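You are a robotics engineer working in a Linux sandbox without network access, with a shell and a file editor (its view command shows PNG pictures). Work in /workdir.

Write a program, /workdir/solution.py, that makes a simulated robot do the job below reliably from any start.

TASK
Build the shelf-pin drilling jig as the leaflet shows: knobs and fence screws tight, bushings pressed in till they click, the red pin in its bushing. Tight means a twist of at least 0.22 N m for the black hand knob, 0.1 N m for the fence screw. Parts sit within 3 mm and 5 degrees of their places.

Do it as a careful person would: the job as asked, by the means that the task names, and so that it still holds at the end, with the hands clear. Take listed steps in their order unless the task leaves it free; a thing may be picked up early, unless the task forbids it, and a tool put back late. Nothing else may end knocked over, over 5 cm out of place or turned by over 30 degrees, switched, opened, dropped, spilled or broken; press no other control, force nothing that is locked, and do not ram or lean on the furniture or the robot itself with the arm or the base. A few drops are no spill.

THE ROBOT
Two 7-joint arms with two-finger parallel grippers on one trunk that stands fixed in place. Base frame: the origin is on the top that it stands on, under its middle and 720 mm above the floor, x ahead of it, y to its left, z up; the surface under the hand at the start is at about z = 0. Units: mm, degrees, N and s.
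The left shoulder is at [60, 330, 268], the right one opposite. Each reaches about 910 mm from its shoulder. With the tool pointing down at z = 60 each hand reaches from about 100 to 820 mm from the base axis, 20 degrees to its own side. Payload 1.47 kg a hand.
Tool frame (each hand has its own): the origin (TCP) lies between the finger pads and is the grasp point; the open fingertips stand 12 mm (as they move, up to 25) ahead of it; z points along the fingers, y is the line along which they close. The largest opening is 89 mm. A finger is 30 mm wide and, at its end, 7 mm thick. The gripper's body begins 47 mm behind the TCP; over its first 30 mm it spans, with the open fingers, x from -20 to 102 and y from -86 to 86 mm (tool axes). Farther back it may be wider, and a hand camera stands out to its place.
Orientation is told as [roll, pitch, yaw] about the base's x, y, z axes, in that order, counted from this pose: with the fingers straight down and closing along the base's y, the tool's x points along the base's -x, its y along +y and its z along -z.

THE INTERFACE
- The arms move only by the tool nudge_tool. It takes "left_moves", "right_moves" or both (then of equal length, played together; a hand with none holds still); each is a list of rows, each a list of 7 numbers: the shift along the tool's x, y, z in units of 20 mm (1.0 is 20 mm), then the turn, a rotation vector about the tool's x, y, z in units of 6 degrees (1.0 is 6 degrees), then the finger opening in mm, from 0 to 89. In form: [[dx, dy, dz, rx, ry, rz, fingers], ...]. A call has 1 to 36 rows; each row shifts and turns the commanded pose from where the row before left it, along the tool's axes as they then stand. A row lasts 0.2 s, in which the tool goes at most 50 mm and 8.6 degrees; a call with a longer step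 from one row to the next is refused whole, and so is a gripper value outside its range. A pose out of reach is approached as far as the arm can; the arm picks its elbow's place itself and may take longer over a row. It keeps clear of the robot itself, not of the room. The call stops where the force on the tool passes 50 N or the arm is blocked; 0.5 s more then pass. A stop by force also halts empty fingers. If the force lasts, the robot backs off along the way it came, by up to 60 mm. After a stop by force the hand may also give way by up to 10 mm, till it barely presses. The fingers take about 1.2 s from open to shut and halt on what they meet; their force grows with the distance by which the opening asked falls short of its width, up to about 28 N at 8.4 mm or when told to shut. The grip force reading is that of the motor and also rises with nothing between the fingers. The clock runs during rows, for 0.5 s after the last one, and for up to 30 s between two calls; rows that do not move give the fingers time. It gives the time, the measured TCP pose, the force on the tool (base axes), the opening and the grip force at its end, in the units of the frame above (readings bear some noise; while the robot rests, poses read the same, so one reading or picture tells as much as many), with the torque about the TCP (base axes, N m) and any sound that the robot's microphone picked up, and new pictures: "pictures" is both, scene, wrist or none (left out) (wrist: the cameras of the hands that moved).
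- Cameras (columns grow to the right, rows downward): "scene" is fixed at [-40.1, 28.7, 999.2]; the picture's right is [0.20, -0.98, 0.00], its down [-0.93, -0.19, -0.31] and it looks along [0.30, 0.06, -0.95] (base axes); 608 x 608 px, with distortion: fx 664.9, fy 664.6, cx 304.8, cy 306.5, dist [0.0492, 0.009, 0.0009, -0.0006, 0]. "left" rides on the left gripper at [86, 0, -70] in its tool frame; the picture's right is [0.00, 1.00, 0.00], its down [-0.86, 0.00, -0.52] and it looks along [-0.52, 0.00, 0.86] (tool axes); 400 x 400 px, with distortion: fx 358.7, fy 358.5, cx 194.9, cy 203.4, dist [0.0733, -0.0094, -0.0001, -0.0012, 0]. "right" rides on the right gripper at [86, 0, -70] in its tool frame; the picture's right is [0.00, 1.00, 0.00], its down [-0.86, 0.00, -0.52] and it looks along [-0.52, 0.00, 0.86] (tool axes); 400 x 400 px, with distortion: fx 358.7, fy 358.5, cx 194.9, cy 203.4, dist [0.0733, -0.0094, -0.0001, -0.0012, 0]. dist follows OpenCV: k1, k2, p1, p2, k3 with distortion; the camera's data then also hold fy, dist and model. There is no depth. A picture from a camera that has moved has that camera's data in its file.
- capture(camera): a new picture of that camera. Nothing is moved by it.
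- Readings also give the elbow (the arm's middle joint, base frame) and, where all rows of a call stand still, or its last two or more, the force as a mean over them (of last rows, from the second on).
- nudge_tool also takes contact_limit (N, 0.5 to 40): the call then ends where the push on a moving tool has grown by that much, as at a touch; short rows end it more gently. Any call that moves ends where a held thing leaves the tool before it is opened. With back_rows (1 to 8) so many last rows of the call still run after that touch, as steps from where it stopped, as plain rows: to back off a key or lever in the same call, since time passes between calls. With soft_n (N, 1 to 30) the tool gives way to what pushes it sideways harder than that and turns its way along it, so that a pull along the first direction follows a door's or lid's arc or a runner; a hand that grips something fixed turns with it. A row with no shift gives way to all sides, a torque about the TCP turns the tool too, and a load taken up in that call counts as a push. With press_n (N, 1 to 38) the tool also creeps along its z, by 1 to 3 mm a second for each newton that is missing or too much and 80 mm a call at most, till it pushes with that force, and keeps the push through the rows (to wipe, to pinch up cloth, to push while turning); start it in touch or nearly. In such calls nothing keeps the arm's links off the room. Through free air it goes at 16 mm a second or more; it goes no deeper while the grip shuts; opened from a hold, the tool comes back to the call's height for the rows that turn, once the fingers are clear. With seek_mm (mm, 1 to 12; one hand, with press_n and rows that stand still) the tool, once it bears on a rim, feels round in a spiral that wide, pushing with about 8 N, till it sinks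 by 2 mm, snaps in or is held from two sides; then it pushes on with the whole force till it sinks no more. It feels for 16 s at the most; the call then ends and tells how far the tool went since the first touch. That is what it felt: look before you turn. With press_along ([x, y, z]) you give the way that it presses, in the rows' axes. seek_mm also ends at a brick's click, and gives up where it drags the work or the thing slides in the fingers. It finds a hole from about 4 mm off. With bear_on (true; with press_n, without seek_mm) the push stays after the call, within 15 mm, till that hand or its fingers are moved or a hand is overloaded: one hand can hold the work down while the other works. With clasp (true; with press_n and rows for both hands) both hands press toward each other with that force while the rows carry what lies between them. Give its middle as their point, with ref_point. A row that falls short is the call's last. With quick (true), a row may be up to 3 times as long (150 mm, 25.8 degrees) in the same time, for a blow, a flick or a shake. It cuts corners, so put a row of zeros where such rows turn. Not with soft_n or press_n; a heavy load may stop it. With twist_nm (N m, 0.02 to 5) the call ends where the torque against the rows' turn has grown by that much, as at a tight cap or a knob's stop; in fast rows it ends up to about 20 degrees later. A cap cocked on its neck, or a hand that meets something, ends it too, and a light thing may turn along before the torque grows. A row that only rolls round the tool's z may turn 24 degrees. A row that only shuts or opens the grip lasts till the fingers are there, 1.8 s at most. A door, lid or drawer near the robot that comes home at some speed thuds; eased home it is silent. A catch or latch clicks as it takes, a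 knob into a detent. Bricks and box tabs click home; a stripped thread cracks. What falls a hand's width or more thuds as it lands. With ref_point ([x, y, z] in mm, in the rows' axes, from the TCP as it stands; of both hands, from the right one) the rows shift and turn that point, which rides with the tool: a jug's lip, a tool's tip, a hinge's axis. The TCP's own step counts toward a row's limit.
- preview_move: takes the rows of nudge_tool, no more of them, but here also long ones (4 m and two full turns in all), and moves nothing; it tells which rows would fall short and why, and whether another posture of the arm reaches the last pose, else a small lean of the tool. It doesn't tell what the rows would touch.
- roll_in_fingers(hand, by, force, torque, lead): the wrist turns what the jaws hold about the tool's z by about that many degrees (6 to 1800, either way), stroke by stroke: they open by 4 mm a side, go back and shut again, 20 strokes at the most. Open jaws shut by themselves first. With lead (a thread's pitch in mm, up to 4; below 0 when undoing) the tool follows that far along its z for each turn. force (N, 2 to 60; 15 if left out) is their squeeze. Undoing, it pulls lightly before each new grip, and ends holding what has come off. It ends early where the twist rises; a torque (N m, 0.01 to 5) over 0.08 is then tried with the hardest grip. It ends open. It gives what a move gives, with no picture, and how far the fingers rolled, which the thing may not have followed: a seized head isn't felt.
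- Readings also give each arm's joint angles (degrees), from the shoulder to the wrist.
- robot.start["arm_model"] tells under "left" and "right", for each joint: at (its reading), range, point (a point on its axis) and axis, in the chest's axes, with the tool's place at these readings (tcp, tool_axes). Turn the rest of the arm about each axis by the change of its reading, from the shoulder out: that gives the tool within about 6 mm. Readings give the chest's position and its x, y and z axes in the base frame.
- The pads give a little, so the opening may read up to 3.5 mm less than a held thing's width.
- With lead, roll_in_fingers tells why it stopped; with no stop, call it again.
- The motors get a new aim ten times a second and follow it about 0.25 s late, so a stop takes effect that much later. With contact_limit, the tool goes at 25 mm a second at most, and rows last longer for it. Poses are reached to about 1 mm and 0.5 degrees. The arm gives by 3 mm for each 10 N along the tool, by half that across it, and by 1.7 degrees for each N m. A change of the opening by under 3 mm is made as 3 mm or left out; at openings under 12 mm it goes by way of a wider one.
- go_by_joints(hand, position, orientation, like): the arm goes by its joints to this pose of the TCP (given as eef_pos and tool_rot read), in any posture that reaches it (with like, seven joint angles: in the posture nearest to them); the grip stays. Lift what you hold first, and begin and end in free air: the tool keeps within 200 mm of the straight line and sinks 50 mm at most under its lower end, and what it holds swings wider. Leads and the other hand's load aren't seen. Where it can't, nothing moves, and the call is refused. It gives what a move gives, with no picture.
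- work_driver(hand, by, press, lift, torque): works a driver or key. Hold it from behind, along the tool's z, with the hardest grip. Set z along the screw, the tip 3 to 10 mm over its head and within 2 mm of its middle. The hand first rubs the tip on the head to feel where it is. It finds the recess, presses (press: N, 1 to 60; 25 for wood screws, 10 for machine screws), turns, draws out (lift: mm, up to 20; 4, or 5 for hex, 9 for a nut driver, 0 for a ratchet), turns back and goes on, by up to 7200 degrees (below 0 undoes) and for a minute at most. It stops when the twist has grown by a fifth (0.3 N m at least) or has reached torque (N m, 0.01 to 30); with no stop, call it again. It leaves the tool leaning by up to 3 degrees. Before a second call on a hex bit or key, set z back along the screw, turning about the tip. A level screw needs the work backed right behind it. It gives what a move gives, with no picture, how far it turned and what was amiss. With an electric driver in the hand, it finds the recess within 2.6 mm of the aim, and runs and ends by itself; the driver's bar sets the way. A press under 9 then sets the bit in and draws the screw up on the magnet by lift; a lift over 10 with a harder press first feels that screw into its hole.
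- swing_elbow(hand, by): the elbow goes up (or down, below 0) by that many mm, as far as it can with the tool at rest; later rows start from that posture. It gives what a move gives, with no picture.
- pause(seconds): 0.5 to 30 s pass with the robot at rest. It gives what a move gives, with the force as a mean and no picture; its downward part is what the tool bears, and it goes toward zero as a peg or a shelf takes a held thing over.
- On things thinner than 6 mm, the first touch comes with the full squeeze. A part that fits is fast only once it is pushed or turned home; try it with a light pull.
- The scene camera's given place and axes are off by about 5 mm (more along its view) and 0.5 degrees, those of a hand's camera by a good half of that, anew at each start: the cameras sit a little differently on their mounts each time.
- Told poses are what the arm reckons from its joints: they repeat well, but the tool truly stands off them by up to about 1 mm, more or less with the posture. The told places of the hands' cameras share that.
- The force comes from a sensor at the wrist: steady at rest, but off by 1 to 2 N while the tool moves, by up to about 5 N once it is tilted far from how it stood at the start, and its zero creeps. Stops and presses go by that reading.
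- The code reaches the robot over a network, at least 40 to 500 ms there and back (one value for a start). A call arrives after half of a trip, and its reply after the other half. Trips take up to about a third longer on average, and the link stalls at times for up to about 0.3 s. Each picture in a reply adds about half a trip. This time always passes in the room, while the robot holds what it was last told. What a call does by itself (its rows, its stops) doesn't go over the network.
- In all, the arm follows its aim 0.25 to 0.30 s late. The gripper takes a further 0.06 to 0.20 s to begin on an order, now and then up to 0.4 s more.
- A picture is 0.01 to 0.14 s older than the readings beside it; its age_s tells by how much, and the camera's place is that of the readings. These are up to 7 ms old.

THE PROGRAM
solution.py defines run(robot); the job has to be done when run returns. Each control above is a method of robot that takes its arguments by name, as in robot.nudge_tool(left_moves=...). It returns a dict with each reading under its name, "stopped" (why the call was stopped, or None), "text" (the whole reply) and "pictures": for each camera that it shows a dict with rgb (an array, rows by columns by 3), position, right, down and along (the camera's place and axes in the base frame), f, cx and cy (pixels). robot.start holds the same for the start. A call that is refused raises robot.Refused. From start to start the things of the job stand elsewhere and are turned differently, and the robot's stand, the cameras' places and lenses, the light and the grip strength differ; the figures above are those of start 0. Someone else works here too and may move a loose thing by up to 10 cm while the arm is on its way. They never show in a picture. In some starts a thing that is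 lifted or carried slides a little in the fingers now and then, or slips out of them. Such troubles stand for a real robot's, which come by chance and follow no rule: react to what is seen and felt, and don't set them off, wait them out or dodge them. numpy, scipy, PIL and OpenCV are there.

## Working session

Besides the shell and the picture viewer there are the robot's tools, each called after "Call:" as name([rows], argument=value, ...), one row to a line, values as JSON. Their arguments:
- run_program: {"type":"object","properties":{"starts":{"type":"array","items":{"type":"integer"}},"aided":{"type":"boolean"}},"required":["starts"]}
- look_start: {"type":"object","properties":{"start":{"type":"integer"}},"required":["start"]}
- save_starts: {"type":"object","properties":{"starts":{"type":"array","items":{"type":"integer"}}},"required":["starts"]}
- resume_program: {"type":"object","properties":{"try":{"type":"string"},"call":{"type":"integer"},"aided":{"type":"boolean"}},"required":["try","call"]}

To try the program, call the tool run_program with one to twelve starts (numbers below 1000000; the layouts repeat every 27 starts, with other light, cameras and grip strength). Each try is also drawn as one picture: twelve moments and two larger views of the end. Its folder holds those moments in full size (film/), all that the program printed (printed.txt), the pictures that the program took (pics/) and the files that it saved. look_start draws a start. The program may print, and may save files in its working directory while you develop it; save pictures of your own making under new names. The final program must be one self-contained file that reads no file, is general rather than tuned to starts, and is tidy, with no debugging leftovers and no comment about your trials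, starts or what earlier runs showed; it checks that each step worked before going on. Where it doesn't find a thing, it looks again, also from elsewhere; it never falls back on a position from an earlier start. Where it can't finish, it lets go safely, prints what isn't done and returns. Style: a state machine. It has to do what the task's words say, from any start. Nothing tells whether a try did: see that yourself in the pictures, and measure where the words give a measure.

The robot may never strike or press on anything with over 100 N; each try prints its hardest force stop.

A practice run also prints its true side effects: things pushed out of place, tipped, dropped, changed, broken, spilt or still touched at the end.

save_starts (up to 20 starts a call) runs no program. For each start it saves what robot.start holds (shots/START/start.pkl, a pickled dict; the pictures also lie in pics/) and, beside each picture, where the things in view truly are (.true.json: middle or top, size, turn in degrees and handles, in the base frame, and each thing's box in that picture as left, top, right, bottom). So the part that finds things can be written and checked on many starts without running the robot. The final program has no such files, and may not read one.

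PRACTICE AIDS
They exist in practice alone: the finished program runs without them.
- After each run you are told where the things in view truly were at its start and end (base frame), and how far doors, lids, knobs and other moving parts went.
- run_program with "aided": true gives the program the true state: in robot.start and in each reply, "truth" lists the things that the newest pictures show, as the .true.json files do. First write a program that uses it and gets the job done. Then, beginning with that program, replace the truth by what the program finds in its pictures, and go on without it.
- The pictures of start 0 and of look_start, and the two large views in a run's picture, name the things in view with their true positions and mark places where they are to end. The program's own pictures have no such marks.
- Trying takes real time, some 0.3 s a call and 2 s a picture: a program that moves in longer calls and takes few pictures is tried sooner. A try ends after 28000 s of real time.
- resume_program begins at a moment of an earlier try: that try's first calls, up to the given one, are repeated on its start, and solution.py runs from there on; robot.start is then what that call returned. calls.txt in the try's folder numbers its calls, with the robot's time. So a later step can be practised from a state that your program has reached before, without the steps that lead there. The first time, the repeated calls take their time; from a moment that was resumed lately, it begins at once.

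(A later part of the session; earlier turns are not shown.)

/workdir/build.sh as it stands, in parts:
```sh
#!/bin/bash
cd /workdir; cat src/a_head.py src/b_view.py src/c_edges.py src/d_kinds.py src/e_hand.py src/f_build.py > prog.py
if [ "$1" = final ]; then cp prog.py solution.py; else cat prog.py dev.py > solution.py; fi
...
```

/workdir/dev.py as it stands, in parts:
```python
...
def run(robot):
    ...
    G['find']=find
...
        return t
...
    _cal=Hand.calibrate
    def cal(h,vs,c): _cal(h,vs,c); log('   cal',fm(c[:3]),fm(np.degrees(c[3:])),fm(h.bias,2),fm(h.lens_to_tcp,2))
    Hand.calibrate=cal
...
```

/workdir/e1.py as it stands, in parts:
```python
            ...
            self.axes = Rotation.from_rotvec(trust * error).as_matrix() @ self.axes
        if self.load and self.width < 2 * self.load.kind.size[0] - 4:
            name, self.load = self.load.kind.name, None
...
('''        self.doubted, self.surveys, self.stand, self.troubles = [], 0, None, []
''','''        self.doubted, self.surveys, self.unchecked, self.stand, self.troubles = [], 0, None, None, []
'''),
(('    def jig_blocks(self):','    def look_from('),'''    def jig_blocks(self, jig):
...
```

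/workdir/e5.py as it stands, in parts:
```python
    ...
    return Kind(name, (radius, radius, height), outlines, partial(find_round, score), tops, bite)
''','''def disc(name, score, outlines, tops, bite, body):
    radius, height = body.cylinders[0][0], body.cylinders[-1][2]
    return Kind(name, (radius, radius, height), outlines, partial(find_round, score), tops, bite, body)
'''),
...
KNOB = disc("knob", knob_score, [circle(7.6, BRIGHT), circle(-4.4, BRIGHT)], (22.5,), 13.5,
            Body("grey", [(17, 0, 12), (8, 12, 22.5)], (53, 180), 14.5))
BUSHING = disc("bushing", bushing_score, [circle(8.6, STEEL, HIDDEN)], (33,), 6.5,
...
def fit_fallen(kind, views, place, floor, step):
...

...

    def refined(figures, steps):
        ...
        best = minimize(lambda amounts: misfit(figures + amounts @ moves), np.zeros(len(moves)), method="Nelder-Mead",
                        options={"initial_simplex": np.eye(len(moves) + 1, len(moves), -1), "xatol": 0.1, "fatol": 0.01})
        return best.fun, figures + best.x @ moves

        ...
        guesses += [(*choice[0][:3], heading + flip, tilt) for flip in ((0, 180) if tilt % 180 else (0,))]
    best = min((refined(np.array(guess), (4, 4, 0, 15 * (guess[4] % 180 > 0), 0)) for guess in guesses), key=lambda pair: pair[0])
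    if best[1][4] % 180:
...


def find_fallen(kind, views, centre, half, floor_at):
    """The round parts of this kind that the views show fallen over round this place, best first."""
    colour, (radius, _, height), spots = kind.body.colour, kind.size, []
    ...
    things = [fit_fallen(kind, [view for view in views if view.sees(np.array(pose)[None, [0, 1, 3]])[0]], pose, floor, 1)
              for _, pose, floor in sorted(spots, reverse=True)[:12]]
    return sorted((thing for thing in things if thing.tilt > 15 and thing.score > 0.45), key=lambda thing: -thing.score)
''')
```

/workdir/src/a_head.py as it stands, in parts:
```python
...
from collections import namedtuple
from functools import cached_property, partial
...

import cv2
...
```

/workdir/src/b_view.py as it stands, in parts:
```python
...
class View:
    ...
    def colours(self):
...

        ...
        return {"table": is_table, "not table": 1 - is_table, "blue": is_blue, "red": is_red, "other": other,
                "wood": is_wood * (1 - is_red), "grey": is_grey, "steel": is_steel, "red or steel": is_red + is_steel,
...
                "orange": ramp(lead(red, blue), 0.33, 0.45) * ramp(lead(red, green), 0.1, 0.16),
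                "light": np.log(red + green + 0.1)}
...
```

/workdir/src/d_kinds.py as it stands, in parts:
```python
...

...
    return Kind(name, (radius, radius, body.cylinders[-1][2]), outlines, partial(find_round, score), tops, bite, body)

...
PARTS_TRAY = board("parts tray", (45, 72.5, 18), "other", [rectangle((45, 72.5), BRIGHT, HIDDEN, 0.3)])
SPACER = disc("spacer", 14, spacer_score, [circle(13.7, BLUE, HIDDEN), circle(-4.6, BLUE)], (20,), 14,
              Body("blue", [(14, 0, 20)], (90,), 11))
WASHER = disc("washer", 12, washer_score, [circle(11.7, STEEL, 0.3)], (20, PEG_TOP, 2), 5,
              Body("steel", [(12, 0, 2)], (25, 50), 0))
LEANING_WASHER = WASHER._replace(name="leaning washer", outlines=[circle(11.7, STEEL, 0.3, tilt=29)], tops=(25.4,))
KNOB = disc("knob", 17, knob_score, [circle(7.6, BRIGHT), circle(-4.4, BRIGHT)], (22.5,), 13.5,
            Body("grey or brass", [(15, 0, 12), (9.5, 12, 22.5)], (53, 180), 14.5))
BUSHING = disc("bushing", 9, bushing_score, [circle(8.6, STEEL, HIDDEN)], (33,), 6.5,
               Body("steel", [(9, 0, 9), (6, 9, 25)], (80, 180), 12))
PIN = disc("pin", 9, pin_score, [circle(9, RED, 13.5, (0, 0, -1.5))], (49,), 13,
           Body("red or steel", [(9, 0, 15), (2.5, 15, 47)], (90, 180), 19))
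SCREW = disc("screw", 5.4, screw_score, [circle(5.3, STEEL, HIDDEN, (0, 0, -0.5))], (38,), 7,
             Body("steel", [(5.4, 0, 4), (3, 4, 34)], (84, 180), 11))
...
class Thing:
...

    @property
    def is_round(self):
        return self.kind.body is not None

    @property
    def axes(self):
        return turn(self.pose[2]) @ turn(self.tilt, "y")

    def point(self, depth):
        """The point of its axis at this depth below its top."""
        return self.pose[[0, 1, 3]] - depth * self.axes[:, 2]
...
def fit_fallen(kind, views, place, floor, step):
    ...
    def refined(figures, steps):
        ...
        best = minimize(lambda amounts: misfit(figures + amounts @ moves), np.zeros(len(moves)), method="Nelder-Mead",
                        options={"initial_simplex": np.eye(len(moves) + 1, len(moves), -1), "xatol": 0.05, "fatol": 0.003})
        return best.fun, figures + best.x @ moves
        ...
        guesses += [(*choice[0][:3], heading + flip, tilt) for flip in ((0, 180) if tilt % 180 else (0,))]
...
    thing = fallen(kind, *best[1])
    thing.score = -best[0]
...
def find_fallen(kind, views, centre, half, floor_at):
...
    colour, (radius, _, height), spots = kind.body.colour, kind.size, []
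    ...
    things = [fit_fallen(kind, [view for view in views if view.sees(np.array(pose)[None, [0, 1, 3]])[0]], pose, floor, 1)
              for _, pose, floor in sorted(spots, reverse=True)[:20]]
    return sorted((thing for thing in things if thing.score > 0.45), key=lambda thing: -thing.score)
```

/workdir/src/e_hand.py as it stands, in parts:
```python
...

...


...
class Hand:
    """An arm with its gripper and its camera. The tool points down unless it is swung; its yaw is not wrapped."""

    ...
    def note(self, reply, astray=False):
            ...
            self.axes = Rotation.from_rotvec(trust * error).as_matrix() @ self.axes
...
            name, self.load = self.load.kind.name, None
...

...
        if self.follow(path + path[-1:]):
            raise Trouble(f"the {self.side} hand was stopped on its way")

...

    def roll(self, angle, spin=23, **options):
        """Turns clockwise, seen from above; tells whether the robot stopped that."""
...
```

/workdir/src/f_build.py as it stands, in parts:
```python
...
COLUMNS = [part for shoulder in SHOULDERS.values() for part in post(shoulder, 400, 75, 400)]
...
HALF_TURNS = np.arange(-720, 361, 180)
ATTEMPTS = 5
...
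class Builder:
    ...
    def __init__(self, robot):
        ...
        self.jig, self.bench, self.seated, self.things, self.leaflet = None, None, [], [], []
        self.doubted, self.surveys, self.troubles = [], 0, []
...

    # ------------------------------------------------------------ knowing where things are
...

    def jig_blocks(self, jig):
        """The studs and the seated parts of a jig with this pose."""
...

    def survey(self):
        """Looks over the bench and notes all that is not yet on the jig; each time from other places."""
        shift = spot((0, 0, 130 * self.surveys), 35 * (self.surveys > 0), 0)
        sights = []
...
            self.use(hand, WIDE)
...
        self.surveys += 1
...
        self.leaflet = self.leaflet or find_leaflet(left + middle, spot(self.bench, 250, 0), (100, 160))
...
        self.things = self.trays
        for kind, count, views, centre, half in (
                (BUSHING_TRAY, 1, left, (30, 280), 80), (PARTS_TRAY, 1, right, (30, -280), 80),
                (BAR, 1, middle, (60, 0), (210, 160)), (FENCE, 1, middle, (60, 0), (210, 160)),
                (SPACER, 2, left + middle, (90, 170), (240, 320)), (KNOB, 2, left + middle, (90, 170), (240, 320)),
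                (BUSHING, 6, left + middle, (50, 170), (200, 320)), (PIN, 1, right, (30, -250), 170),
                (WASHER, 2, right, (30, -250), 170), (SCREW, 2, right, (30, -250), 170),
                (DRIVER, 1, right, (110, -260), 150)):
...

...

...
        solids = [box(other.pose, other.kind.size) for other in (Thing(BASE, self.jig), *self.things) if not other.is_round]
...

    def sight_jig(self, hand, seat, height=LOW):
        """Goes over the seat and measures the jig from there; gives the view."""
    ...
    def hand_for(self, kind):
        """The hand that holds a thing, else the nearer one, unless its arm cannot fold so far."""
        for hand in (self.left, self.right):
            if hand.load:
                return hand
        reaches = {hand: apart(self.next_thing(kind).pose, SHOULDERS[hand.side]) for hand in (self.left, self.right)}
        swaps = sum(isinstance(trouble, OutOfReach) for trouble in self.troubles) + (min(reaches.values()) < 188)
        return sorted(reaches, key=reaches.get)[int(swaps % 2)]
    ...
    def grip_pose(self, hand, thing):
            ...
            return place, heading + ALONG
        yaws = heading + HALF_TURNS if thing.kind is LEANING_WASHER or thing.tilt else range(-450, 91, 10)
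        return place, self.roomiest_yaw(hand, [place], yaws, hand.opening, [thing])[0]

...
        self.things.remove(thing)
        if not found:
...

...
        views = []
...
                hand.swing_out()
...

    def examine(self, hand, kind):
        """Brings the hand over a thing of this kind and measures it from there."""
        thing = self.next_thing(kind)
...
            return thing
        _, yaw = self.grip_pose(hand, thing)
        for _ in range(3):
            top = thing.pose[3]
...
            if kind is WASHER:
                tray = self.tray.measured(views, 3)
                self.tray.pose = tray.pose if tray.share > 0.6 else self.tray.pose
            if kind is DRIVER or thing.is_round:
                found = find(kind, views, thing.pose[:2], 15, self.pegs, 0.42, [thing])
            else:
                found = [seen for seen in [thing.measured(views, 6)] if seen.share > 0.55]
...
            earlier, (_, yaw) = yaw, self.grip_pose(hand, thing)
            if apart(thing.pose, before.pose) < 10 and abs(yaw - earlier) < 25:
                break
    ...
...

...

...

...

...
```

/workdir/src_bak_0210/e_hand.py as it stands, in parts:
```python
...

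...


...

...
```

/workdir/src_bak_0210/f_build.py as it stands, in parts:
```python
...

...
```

View /workdir/m1.png

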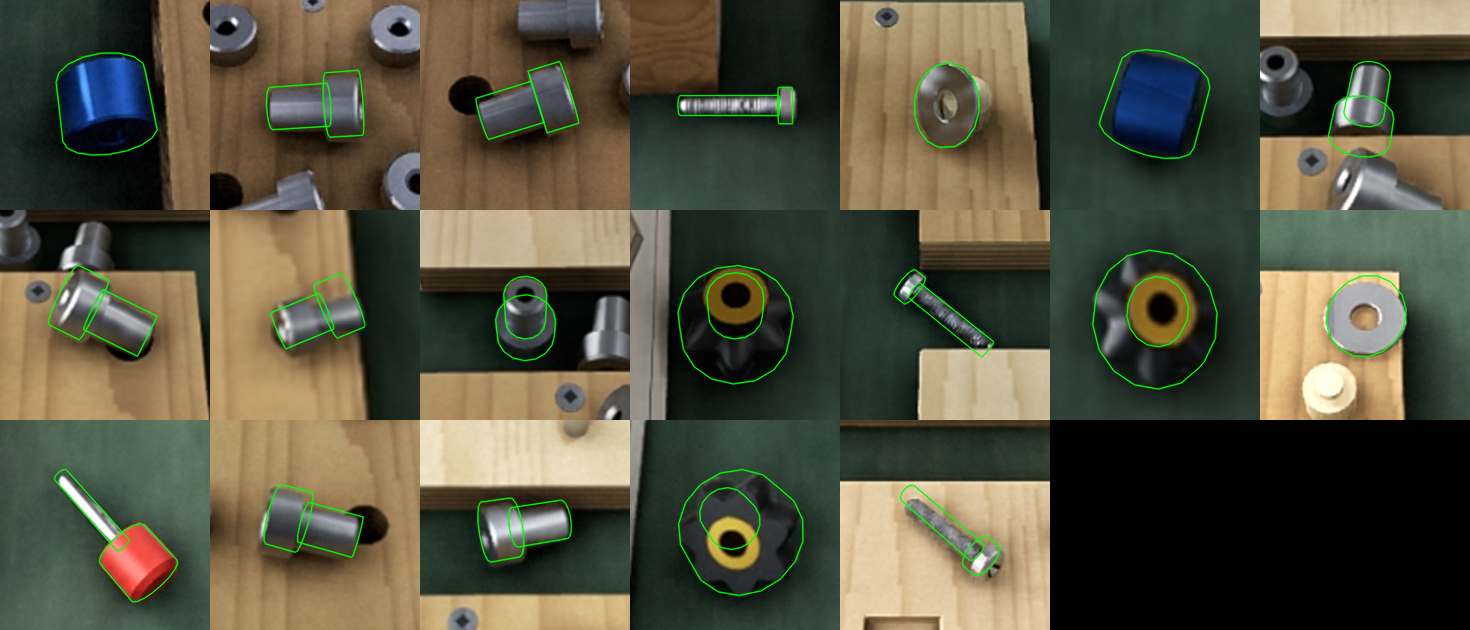

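```bash
cd /workdir; cat > e6.py <<'EOF'
from ed import sub
sub('b_view.py',[('''"steel": is_steel, "red or steel": is_red + is_steel,
''','''"steel": is_steel, "red or steel": is_red + is_steel,
                "grey or brass": is_grey + ramp(lead(red, blue), 0.48, 0.58) * (1 - is_red),
''')])
sub('d_kinds.py',[
('''def disc(name, score, outlines, tops, bite, body):
    radius, height = body.cylinders[0][0], body.cylinders[-1][2]
    return Kind(name, (radius, radius, height), outlines,''','''def disc(name, radius, score, outlines, tops, bite, body):
    return Kind(name, (radius, radius, body.cylinders[-1][2]), outlines,'''),
('disc("spacer", ','disc("spacer", 14, '),('disc("washer", ','disc("washer", 12, '),('disc("knob", ','disc("knob", 17, '),
('disc("bushing", ','disc("bushing", 9, '),('disc("pin", ','disc("pin", 9, '),('disc("screw", ','disc("screw", 5.4, '),
('Body("grey", [(17, 0, 12), (8, 12, 22.5)], (53, 180), 14.5)','Body("grey or brass", [(15, 0, 12), (9.5, 12, 22.5)], (53, 180), 14.5)'),
('"xatol": 0.1, "fatol": 0.01}','"xatol": 0.05, "fatol": 0.003}'),
(('    best = min((refined(','    thing = fallen(kind, *best[1])'),'''    fits = [refined(np.array(guess), (4, 4, 0, 15 * (guess[4] % 180 > 0), 0)) for guess in guesses]
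    fits += [refined(figures, (-2, -2, 0, -8, 0)) for _, figures in fits if figures[4] % 180]
    fits += [(value + 0.05, figures) for value, figures in
             (refined(figures, (1, 1, 2, 5, -10)) for _, figures in sorted(fits, key=itemgetter(0))[:3] if figures[4] % 180)]
    best = min(fits, key=itemgetter(0))
'''),
('''    """The round parts of this kind that the views show fallen over round this place, best first."""''',
 '''    """The round parts of this kind, fallen or not, that the views show round this place, best first."""'''),
('sorted(spots, reverse=True)[:12]]','sorted(spots, reverse=True)[:20]]'),
('if thing.tilt > 15 and thing.score > 0.45)','if thing.score > 0.45)'),
])
sub('a_head.py',[('from functools import cached_property, partial\n','from functools import cached_property, partial\nfrom operator import itemgetter\n')])
sub('e_hand.py',[
('''# A held thing: its kind, where the middle of its top lies in tool axes, its heading less the tool's
# yaw, and the hand's place and yaw when it took the thing.
Load = namedtuple("Load", "kind offset skew origin yaw")
''','''# A held thing: its kind, its width between the fingers, where the middle of its top lies in tool axes,
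# its heading less the tool's yaw, the hand's place and yaw when it took the thing, and its tilt.
Load = namedtuple("Load", "kind width offset skew origin yaw tilt", defaults=[0])
'''),
('''Its yaw is not wrapped."""''' if False else '''The tool always points down; its yaw is not wrapped."""''','''The tool points down unless it is swung; its yaw is not wrapped."""'''),
('if self.load and self.width < 2 * self.load.kind.size[0] - 4:','if self.load and self.width < self.load.width - 3.5:'),
('''    def roll(self''','''    def swing(self, place, axes):
        """Goes straight through free air to a pose in which the tool need not point down."""
        spin = Rotation.from_matrix(axes @ self.axes.T).as_rotvec(degrees=True)
        count = int(max(np.linalg.norm(place - self.aim) / 20, np.linalg.norm(spin) / 5)) + 1
        path = [(self.aim + part * (place - self.aim), Rotation.from_rotvec(part * spin, degrees=True).as_matrix() @ self.axes)
                for part in np.linspace(0, 1, count + 1)[1:]]
        if self.follow(path + path[-1:]):
            raise Trouble(f"the {self.side} hand was stopped on its way")

    def stand_up(self):
        """Draws a swung hand back along its fingers, and points it down again."""
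        if self.axes[2, 2] > -0.99:
            self.swing(self.aim - 170 * self.axes[:, 2], self.axes)
            self.swing(self.aim, Rotation.align_vectors([0, 0, -1], self.axes[:, 2])[0].as_matrix() @ self.axes)

    def roll(self'''),
])
sub('f_build.py',[
('''HALF_TURNS =''','''HANDOVER = np.array([290, 0, 240])
HALF_TURNS ='''),
('''self.unchecked, self.stand, self.troubles = [], 0, None, None, []
''','''self.troubles = [], 0, []
        self.wanted, self.unchecked, self.stand = None, None, None
'''),
('''    def jig_blocks(self, jig):''','''    @property
    def free_spot(self):
        return spot(self.bench, -140, -60)

    def floor_at(self, place):
        """The height of the table, the base or the tray under this place."""
        low = np.array([[*place[:2], 1]])
        return max([0] + [thing.pose[3] for thing in (Thing(BASE, self.jig), *self.trays) if clearance(low, thing.blocks) < 0])

    def jig_blocks(self, jig):'''),
(('    def survey(self):','    def sight_jig('),'''    def survey(self):
        """Looks over the bench and notes all that is not yet on the jig; each time from other places."""
        shift = spot((0, 0, 130 * self.surveys), 35 * (self.surveys > 0), 0)
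        sights = []
        for hand, places, nearer in ((self.left, [(30, 340), (80, 420), (130, 340), (130, 130), (60, 130)], [(-70, 110)]),
                                     (self.right, [(110, -190), (10, -220)], [(-70, -150)])):
            self.use(hand, WIDE)
            sights.append([self.look_from(hand, spot(self.bench, *place) + shift, HIGH)
                           for place in places + nearer * (self.surveys > 0)])
        self.surveys += 1
        left, middle, right, everywhere = sights[0][:3], sights[0][3:5], sights[1][:2], sum(sights, [])
        self.leaflet = self.leaflet or find_leaflet(left + middle, spot(self.bench, 250, 0), (100, 160))
        for view in everywhere:
            view.blocks += COLUMNS + self.leaflet + self.jig_blocks(self.jig)
        self.things = self.trays
        for kind, count, views, centre, half in (
                (BUSHING_TRAY, 1, left, (30, 280), 80), (PARTS_TRAY, 1, right, (30, -280), 80),
                (BAR, 1, middle, (60, 0), (210, 160)), (FENCE, 1, middle, (60, 0), (210, 160)),
                (SPACER, 2, left + middle, (90, 170), (240, 320)), (KNOB, 2, left + middle, (90, 170), (240, 320)),
                (BUSHING, 6, left + middle, (50, 170), (200, 320)), (PIN, 1, right, (30, -250), 170),
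                (WASHER, 2, right, (30, -250), 170), (SCREW, 2, right, (30, -250), 170),
                (DRIVER, 1, right, (110, -260), 150)):
            count -= sum(known.kind is kind for known in (*self.things, *self.seated, self.unchecked) if known)
            if count > 0:
                found = self.sift(find(kind, views, spot(self.bench, *centre), half, self.pegs, 0.4))
                if sum(not self.is_doubted(thing) for thing in found) < count or kind is self.wanted is not WASHER:
                    found = self.search_bench(kind, everywhere, found, count)
                self.things += found[:count]

    def search_bench(self, kind, views, found, count):
        """Adds to the things found in their usual places those that stand elsewhere or have fallen."""
        region = spot(self.bench, 30, 0), (240, 450)
        found = self.sift(found + find(kind, views, *region, self.pegs, 0.4))
        strays = self.sift(find_fallen(kind, views, *region, self.floor_at)) if kind.body else []
        lying = [thing for thing in strays if thing.tilt][:max(1, count - len(found))]
        return self.sift((found + lying if kind is WASHER else lying + found) + strays)

    def sift(self, things):
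        """The things without doubles and without those that would reach into something; the doubted ones last."""
        solids = [box(other.pose, other.kind.size) for other in (Thing(BASE, self.jig), *self.things) if not other.is_round]
        solids += self.jig_blocks(self.jig)
        pegs = [block for peg in self.pegs for block in post(peg, 40, PEG_RADIUS, 40)]
        kept = []
        for thing in sorted(things, key=self.is_doubted):
            room = clearance(thing.point(1)[None], solids + pegs * (thing.kind.size != WASHER.size))
            if room >= (0 if thing.is_round else 5) and all(apart(thing.middle, other.middle) > 16 for other in kept):
                kept.append(thing)
        return kept

    def is_doubted(self, thing):
        return any(apart(thing.middle, other.middle) < 6 and (thing.tilt > 0) == (other.tilt > 0) for other in self.doubted)

'''),
(('    def examine(self, hand, kind):','    # ------------------------------------------------------------ washers that'),'''    def revise(self, thing, found):
        """Replaces what was known of a thing by what a close look has found."""
        self.things.remove(thing)
        if not found:
            self.doubted.append(thing)
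            raise Trouble(f"the {thing.kind.name} is not where it was")
        self.things.insert(0, found[0])
        return found[0]

    def look_closely(self, hand, place, poses):
        """Views over a place from a list of (height, yaw)."""
        views = []
        for height, yaw in poses:
            views.append(self.look_from(hand, place, height, yaw))
            if len(views) == 1 and apart(place, SHOULDERS[hand.side]) < 215:
                hand.swing_out()
        return views

    def examine(self, hand, kind):
        """Brings the hand over a thing of this kind and measures it from there."""
        thing = self.next_thing(kind)
        if thing.tilt and thing.is_round:
            thing = self.examine_fallen(hand, thing)
        if thing.tilt:
            return thing
        _, yaw = self.grip_pose(hand, thing)
        for _ in range(3):
            top = thing.pose[3]
            views = self.look_closely(hand, thing.pose, [(max(LOW, top + 110), yaw), (top + 75, yaw)])
            if kind is WASHER:
                tray = self.tray.measured(views, 3)
                self.tray.pose = tray.pose if tray.share > 0.6 else self.tray.pose
            if kind is DRIVER or thing.is_round:
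                found = find(kind, views, thing.pose[:2], 15, self.pegs, 0.42, [thing])
            else:
                found = [seen for seen in [thing.measured(views, 6)] if seen.share > 0.55]
            before, thing = thing, self.revise(thing, found)
            earlier, (_, yaw) = yaw, self.grip_pose(hand, thing)
            if apart(thing.pose, before.pose) < 10 and abs(yaw - earlier) < 25:
                break
        if kind is FENCE and fit(views, FENCE.outlines[1:], thing.pose, 2)[1] < 0.15:
            thing = self.revise(thing, [fallen(FENCE, *thing.middle, thing.pose[2], 90)])
        return thing

    def fetch(self, hand, kind):
        """Finds a thing of this kind and takes it."""
        self.use(hand, 2 * kind.size[0] + (26 if kind is DRIVER else 11))
        if abs(hand.joints[2]) > 80:
            self.park(hand)
        if kind is WASHER:
            return self.fetch_washer(hand)
        thing = self.examine(hand, kind)
        if thing.tilt:
            return self.take_fallen(hand, thing)
        return self.take(hand, thing, *self.grip_pose(hand, thing))

    def get(self, seat):
        """Gives a hand that holds this seat's part upright."""
        self.wanted = seat.kind
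        for _ in range(8):
            hand = self.hand_for(seat.kind)
            if not hand.load:
                if not seat.kind.body:
                    self.use(hand, 60)
                    self.sight_jig(hand, seat)
                self.fetch(hand, seat.kind)
            elif hand.load.tilt > 70:
                self.hand_over(hand)
            elif hand.load.tilt:
                self.set_down(hand)
            else:
                return hand
        raise Trouble(f"the {seat.kind.name} does not come upright")

    def take(self, hand, thing, place, yaw):
        """Grips a thing from above and lifts it clear."""
        kind = thing.kind
        if self.roomiest_yaw(hand, [place], [yaw], hand.opening, [thing, *self.trays])[1] < 2:
            hand.opening = 2 * kind.size[0] + 6
        self.pinch(hand, thing, place, yaw)
        if abs(hand.width - 2 * kind.size[0]) > 2.5:
            self.doubted.append(thing)
            raise Trouble(f"the fingers missed the {kind.name}")
        self.lift(hand, thing, 0)

    @staticmethod
    def pinch(hand, thing, place, yaw):
        hand.settle((*place[:2], thing.blocks[0].origin[2] + 10 + fingertips(hand.opening)), yaw)
        if hand.slide(place[2], 2, 3) and hand.slide(place[2], 1, 3) and hand.tcp[2] > place[2] + 2.5:
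            raise Trouble(f"the fingers do not get round the {thing.kind.name}")
        hand.grip(0)

    def lift(self, hand, thing, tilt):
        """Lifts the gripped thing, giving way sideways where it sticks."""
        kind, height = thing.kind, hand.aim[2]
        self.things.remove(thing)
        offset = hand.tool.T @ (thing.middle + (0, 0, kind.size[2] / 2) - hand.tcp) * (1, 0, 1)
        hand.load = Load(kind, float(hand.width), offset, thing.pose[2] - hand.yaw, hand.tcp, hand.yaw, tilt)
        for _ in range(6):
            if not hand.slide(height + (90 if kind is DRIVER else 25), 4, 12):
                return
            push = hand.reading("contact_force") * (1, 1, 0)
            hand.glide(hand.aim + push / max(np.linalg.norm(push), 1), 1)
        self.let_go(hand)
        raise Trouble(f"the {kind.name} does not come free")

    @staticmethod
    def let_go(hand, height=LOW):
        load, hand.load = hand.load, None
        hand.grip(min(WIDE, load.width + (26 if load.kind is DRIVER else 9)))
        hand.stand_up()
        hand.slide(hand.aim[2] + 20, 8)
        hand.slide(max(height, hand.aim[2]), 30)

    def put_back(self, hand):
        """Puts the load down where it came from."""
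        load = hand.load
        self.travel(hand, load.origin + (0, 0, 90), load.yaw)
        hand.slide(load.origin[2] - 5, 2, 4)
        self.let_go(hand)

    # ------------------------------------------------------------ things that have fallen over

    def examine_fallen(self, hand, thing):
        """Measures a fallen round part from all sides on which the hand has room."""
        place, (low, high) = thing.middle + (0, 0, 115), hand.yaw_range(thing.middle)
        yaws = [yaw for yaw in np.linspace(high - 5, low + 55, 4)
                if self.roomiest_yaw(hand, [place], [yaw], hand.opening, [thing])[1] > 8]
        views = self.look_closely(hand, place, [(place[2], yaw) for yaw in yaws] or [(HIGH, ALONG)])
        for view in views:
            view.blocks += self.obstacles([thing])
        seen = fit_fallen(thing.kind, views, thing.middle, self.floor_at(thing.middle), 0.5)
        return self.revise(thing, [seen] * int(seen.score > 0.4))

    def take_fallen(self, hand, thing):
        """Grips a fallen part so that its top end stays free; where there is no room for that, grips it anyhow."""
        body, (low, high) = thing.kind.body, hand.yaw_range(thing.middle)
        yaws = [np.clip((low + high) / 2 + wrap(thing.pose[2] - (low + high) / 2, 360), low + 1, high - 1)]
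        if not body:
            point, width, yaws = thing.middle + 60 * thing.axes[:, 1] + (0, 0, 4), 20, [thing.pose[2] + ALONG]
        elif thing.tilt > 135:
            point, width, yaws = thing.point(body.free - 6), 2 * body.cylinders[-1][0], range(-450, 91, 10)
            point = thing.point(body.free) + (0, 0, 6)
        elif thing.tilt > 70:
            point, width = thing.point(body.free + 15), 2 * body.cylinders[-1][0]
        else:
            point, width = thing.point(body.cylinders[0][2] / 2), 2 * thing.kind.size[0]
        grips = [self.rate_grip(hand, thing, point, yaws, width + spare) for spare in (11, 6)]
        is_neat = max(grips)[0] > 1
        if not is_neat:
            grips = [self.rate_grip(hand, thing, thing.middle + aside * turn(yaw)[:, 0], [yaw], self.girth(thing, yaw) + 6)
                     for yaw in np.arange(low + 1, high, 15) for aside in (0, -5, 5, -10, 10) if body] + grips
        _, hand.opening, yaw, place = max(grips)
        self.pinch(hand, thing, np.array(place), yaw)
        if hand.width < 3.5:
            self.doubted.append(thing)
            raise Trouble(f"the fingers missed the {thing.kind.name}")
        self.lift(hand, thing, thing.tilt if is_neat and abs(hand.width - width) < 3 else 1)

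    @staticmethod
    def girth(thing, yaw):
        """How wide the fingers must open for a fallen round part at this yaw."""
        return 2 * abs((np.vstack(thing.solids()) - thing.middle) @ turn(yaw)[:, 1]).max()

    def rate_grip(self, hand, thing, point, yaws, opening):
        """The room, the opening, the best yaw and the place for a grip that reaches a little below this point."""
        floor, tips = self.floor_at(thing.middle), fingertips(opening)
        place = np.array([*point[:2], max(point[2] - 6, floor + 1) + tips])
        yaw, room = self.roomiest_yaw(hand, [place], yaws, opening, [thing])
        return min(room, 4) - apart(point, thing.middle) / 200, opening, yaw, (*place[:2], max(point[2] - 6, floor - 0.5) + tips)

    def present(self, hand, place, sign, lean):
        """Brings the middle of the load to a place, with the fingers swung towards +y (sign 1) or -y."""
        load = hand.load
        yaw = -180 - 90 * sign if load.kind.body else -180
        axes = turn(sign * lean, "x") @ turn(yaw) @ DOWN
        place = place - axes @ (load.offset + (0, 0, load.kind.size[2] / 2))
        self.use(hand)
        self.travel(hand, place + (0, 0, 30), yaw)
        hand.swing(hand.aim, axes)
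        hand.swing(place, axes)

    def set_down(self, hand):
        """Puts a part down on the free spot, swung some way towards upright, and looks how it has come to rest."""
        self.present(hand, np.array([*self.free_spot, 40]), 1 if hand is self.left else -1, min(hand.load.tilt, 35))
        hand.slide(hand.aim[2] - 42, 1.5, 2.5)
        self.let_go(hand)
        self.survey()

    def hand_over(self, giver):
        """One hand holds a fallen part out sideways, and the other takes it by its top."""
        taker, sign, yaw = (self.right, -1, 0) if giver is self.left else (self.left, 1, -360)
        load, kind, lean = giver.load, giver.load.kind, min(giver.load.tilt, 90)
        width, height = 2 * kind.size[0], kind.size[2]
        ahead = fingertips(width) - (min(kind.bite, kind.body.free - 2) if kind.body else kind.bite)
        self.present(giver, HANDOVER, sign, lean)
        axes = turn(sign * (lean - load.tilt), "x") @ DOWN
        top = giver.tcp + giver.tool @ (load.offset + (0, 0, height / 2)) - axes[:, 2] * height / 2
        taker.opening = width + 11
        self.travel(taker, top - (ahead + 60) * axes[:, 2], yaw)
        taker.swing(taker.aim, axes)
        taker.swing(top - (ahead + 18) * axes[:, 2], axes)
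        taker.glide(top - ahead * axes[:, 2], 1.5, 4)
        taker.grip(0)
        if abs(taker.width - width) > 2.5:
            taker.grip(width + 11)
            taker.swing(taker.aim - 60 * axes[:, 2], axes)
            giver.load = load._replace(tilt=1)
            raise Trouble(f"the {kind.name} does not go from hand to hand")
        offset = np.array([0, 0, (top - taker.tcp) @ axes[:, 2]])
        origin = load.origin + turn(load.yaw) @ DOWN @ load.offset
        taker.load = Load(kind, width, offset, load.skew, np.array([*origin[:2], height + offset[2]]), load.yaw)
        self.let_go(giver)
        self.park(giver)
        taker.stand_up()
        if not kind.body:
            self.put_back(taker)
            self.things.insert(0, Thing(kind, (*origin[:2], load.yaw + load.skew, height)))

'''),
('''            point, width, yaws = thing.point(body.free - 6), 2 * body.cylinders[-1][0], range(-450, 91, 10)
            point = thing.point(body.free) + (0, 0, 6)
''','''            point, width, yaws = thing.point(body.free + 6), 2 * body.cylinders[-1][0], range(-450, 91, 10)
'''),
('''        yaws = heading + HALF_TURNS if thing.kind is LEANING_WASHER else''','''        yaws = heading + HALF_TURNS if thing.kind is LEANING_WASHER or thing.tilt else'''),
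('''            if washer.kind is LEANING_WASHER:
''','''            if washer.kind is LEANING_WASHER or washer.tilt:
'''),
(('    def carry_to(self, hand, seat):','        view = self.sight_jig(hand, seat)\n        expected = self.load_in'),'''    def carry_to(self, hand, seat):
        """Brings the held part over its seat; gives the pose at which it is to go down."""
'''),
('''        hand = self.hand_for(seat.kind)
        pose = self.carry_to(hand, seat)
''','''        hand = self.get(seat)
        pose = self.carry_to(hand, seat)
'''),
('''        for hand in (self.left, self.right):
            if not hand.load and hand.aim[2] < LOW - 5:
                hand.grip(min(WIDE, hand.width + 10))
''','''        for hand in (self.left, self.right):
            if not hand.load and hand.aim[2] < LOW - 5:
                hand.grip(min(WIDE, hand.width + 10))
            hand.stand_up()
'''),
('''                self.travel(hand, (*hand.load.origin[:2], hand.load.origin[2] + 90), hand.load.yaw)
                hand.slide(hand.load.origin[2] - 2, 2, 4)
                self.let_go(hand)
''','''                self.put_back(hand)
'''),
])
s=open('dev.py').read()
s=s.replace("""    _cal=Hand.calibrate
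""","""    _ff=G['fit_fallen']
    def fit_fallen(kind,vs,place,floor,step):
        t=_ff(kind,vs,place,floor,step)
        if t.score>0.35 or step<1: log('   fallen',kind.name,[v.n for v in vs] if step<1 else '',fm(t.middle),'head %.0f tilt %.0f q %.2f'%(t.pose[2],t.tilt,t.score))
        return t
    G['fit_fallen']=fit_fallen
    _cal=Hand.calibrate
""")
open('dev.py','w').write(s)
EOF
python e6.py; ./build.sh; python t27.py | cut -c1-100
```

```text
spacer [343. 343.  14.] 90 | d [-0.4 -0.8  0. ] tilt 90 head 97 q 0.89  5 views 0.2s
bushing [280. 293.  32.] 80 | d [-0.6 -0.1  0.3] tilt 80 head 179 q 0.73  5 views 0.4s
bushing [290. 324.  32.] 80 | d [ 0.1 -0.3  0.3] tilt 80 head 195 q 0.75  5 views 0.4s
screw [ 364. -143.    4.] 84 | d [1.1 0.2 0.8] tilt 84 head 179 q 0.64  10 views 0.7s
washer [ 260. -222.   28.] 54 | d [ 0.3  1.  -0.2] tilt 50 head 26 q 0.55  8 views 0.4s
spacer [385. 270.  14.] 90 | d [-0.   1.7  0. ] tilt 90 head 73 q 0.78  5 views 0.2s
bushing [266. 225.   8.] 80 | d [-0.4  1.   0.3] tilt 80 head 81 q 0.76  8 views 0.4s
bushing [261. 262.  30.] 62 | d [-1.   1.2  2.3] tilt 80 head 335 q 0.58  5 views 0.4s
bushing [246. 314.  30.] 90 | d [0.  2.7 2.3] tilt 80 head 173 q 0.62  3 views 0.2s
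bushing [291. 219.  13.] 180 | d [-0.3  1.5 -0.5] tilt 180 head 20 q 0.67  8 views 0.4s
knob [456. 279.  11.] 180 | d [ 0.7 -1.6 -7.5] tilt 63 head 92 q 0.44  5 views 0.4s
screw [ 317. -103.    4.] 84 | d [0.2 1.4 0.8] tilt 84 head 320 q 0.66  9 views 0.5s
knob [363. 424.  11.] 180 | d [0.7 1.3 3.4] tilt 53 head 130 q 0.52  3 views 0.2s
washer [ 245. -251.   19.] 180 | d [-0.  1.  5.] tilt 25 head 384 q 0.63  8 views 0.4s
pin [ 177. -166.    9.] 90 | d [ 1.3 -2.8 -0. ] tilt 90 head 129 q 0.74  6 views 0.4s
bushing [270. 321.  32.] 80 | d [-0.1 -2.4  0.3] tilt 80 head -17 q 0.63  5 views 0.4s
bushing [264. 215.   8.] 80 | d [-0.1 -1.6  0.3] tilt 80 head 15 q 0.70  8 views 0.4s
knob [439. 267.  14.] 53 | d [ 3.9 -1.9  0.4] tilt 53 head 111 q 0.53  5 views 0.3s
screw [282. -64.  22.] 84 | d [ 1.1 -3.6  0.8] tilt 84 head 135 q 0.60  9 views 0.6s
```

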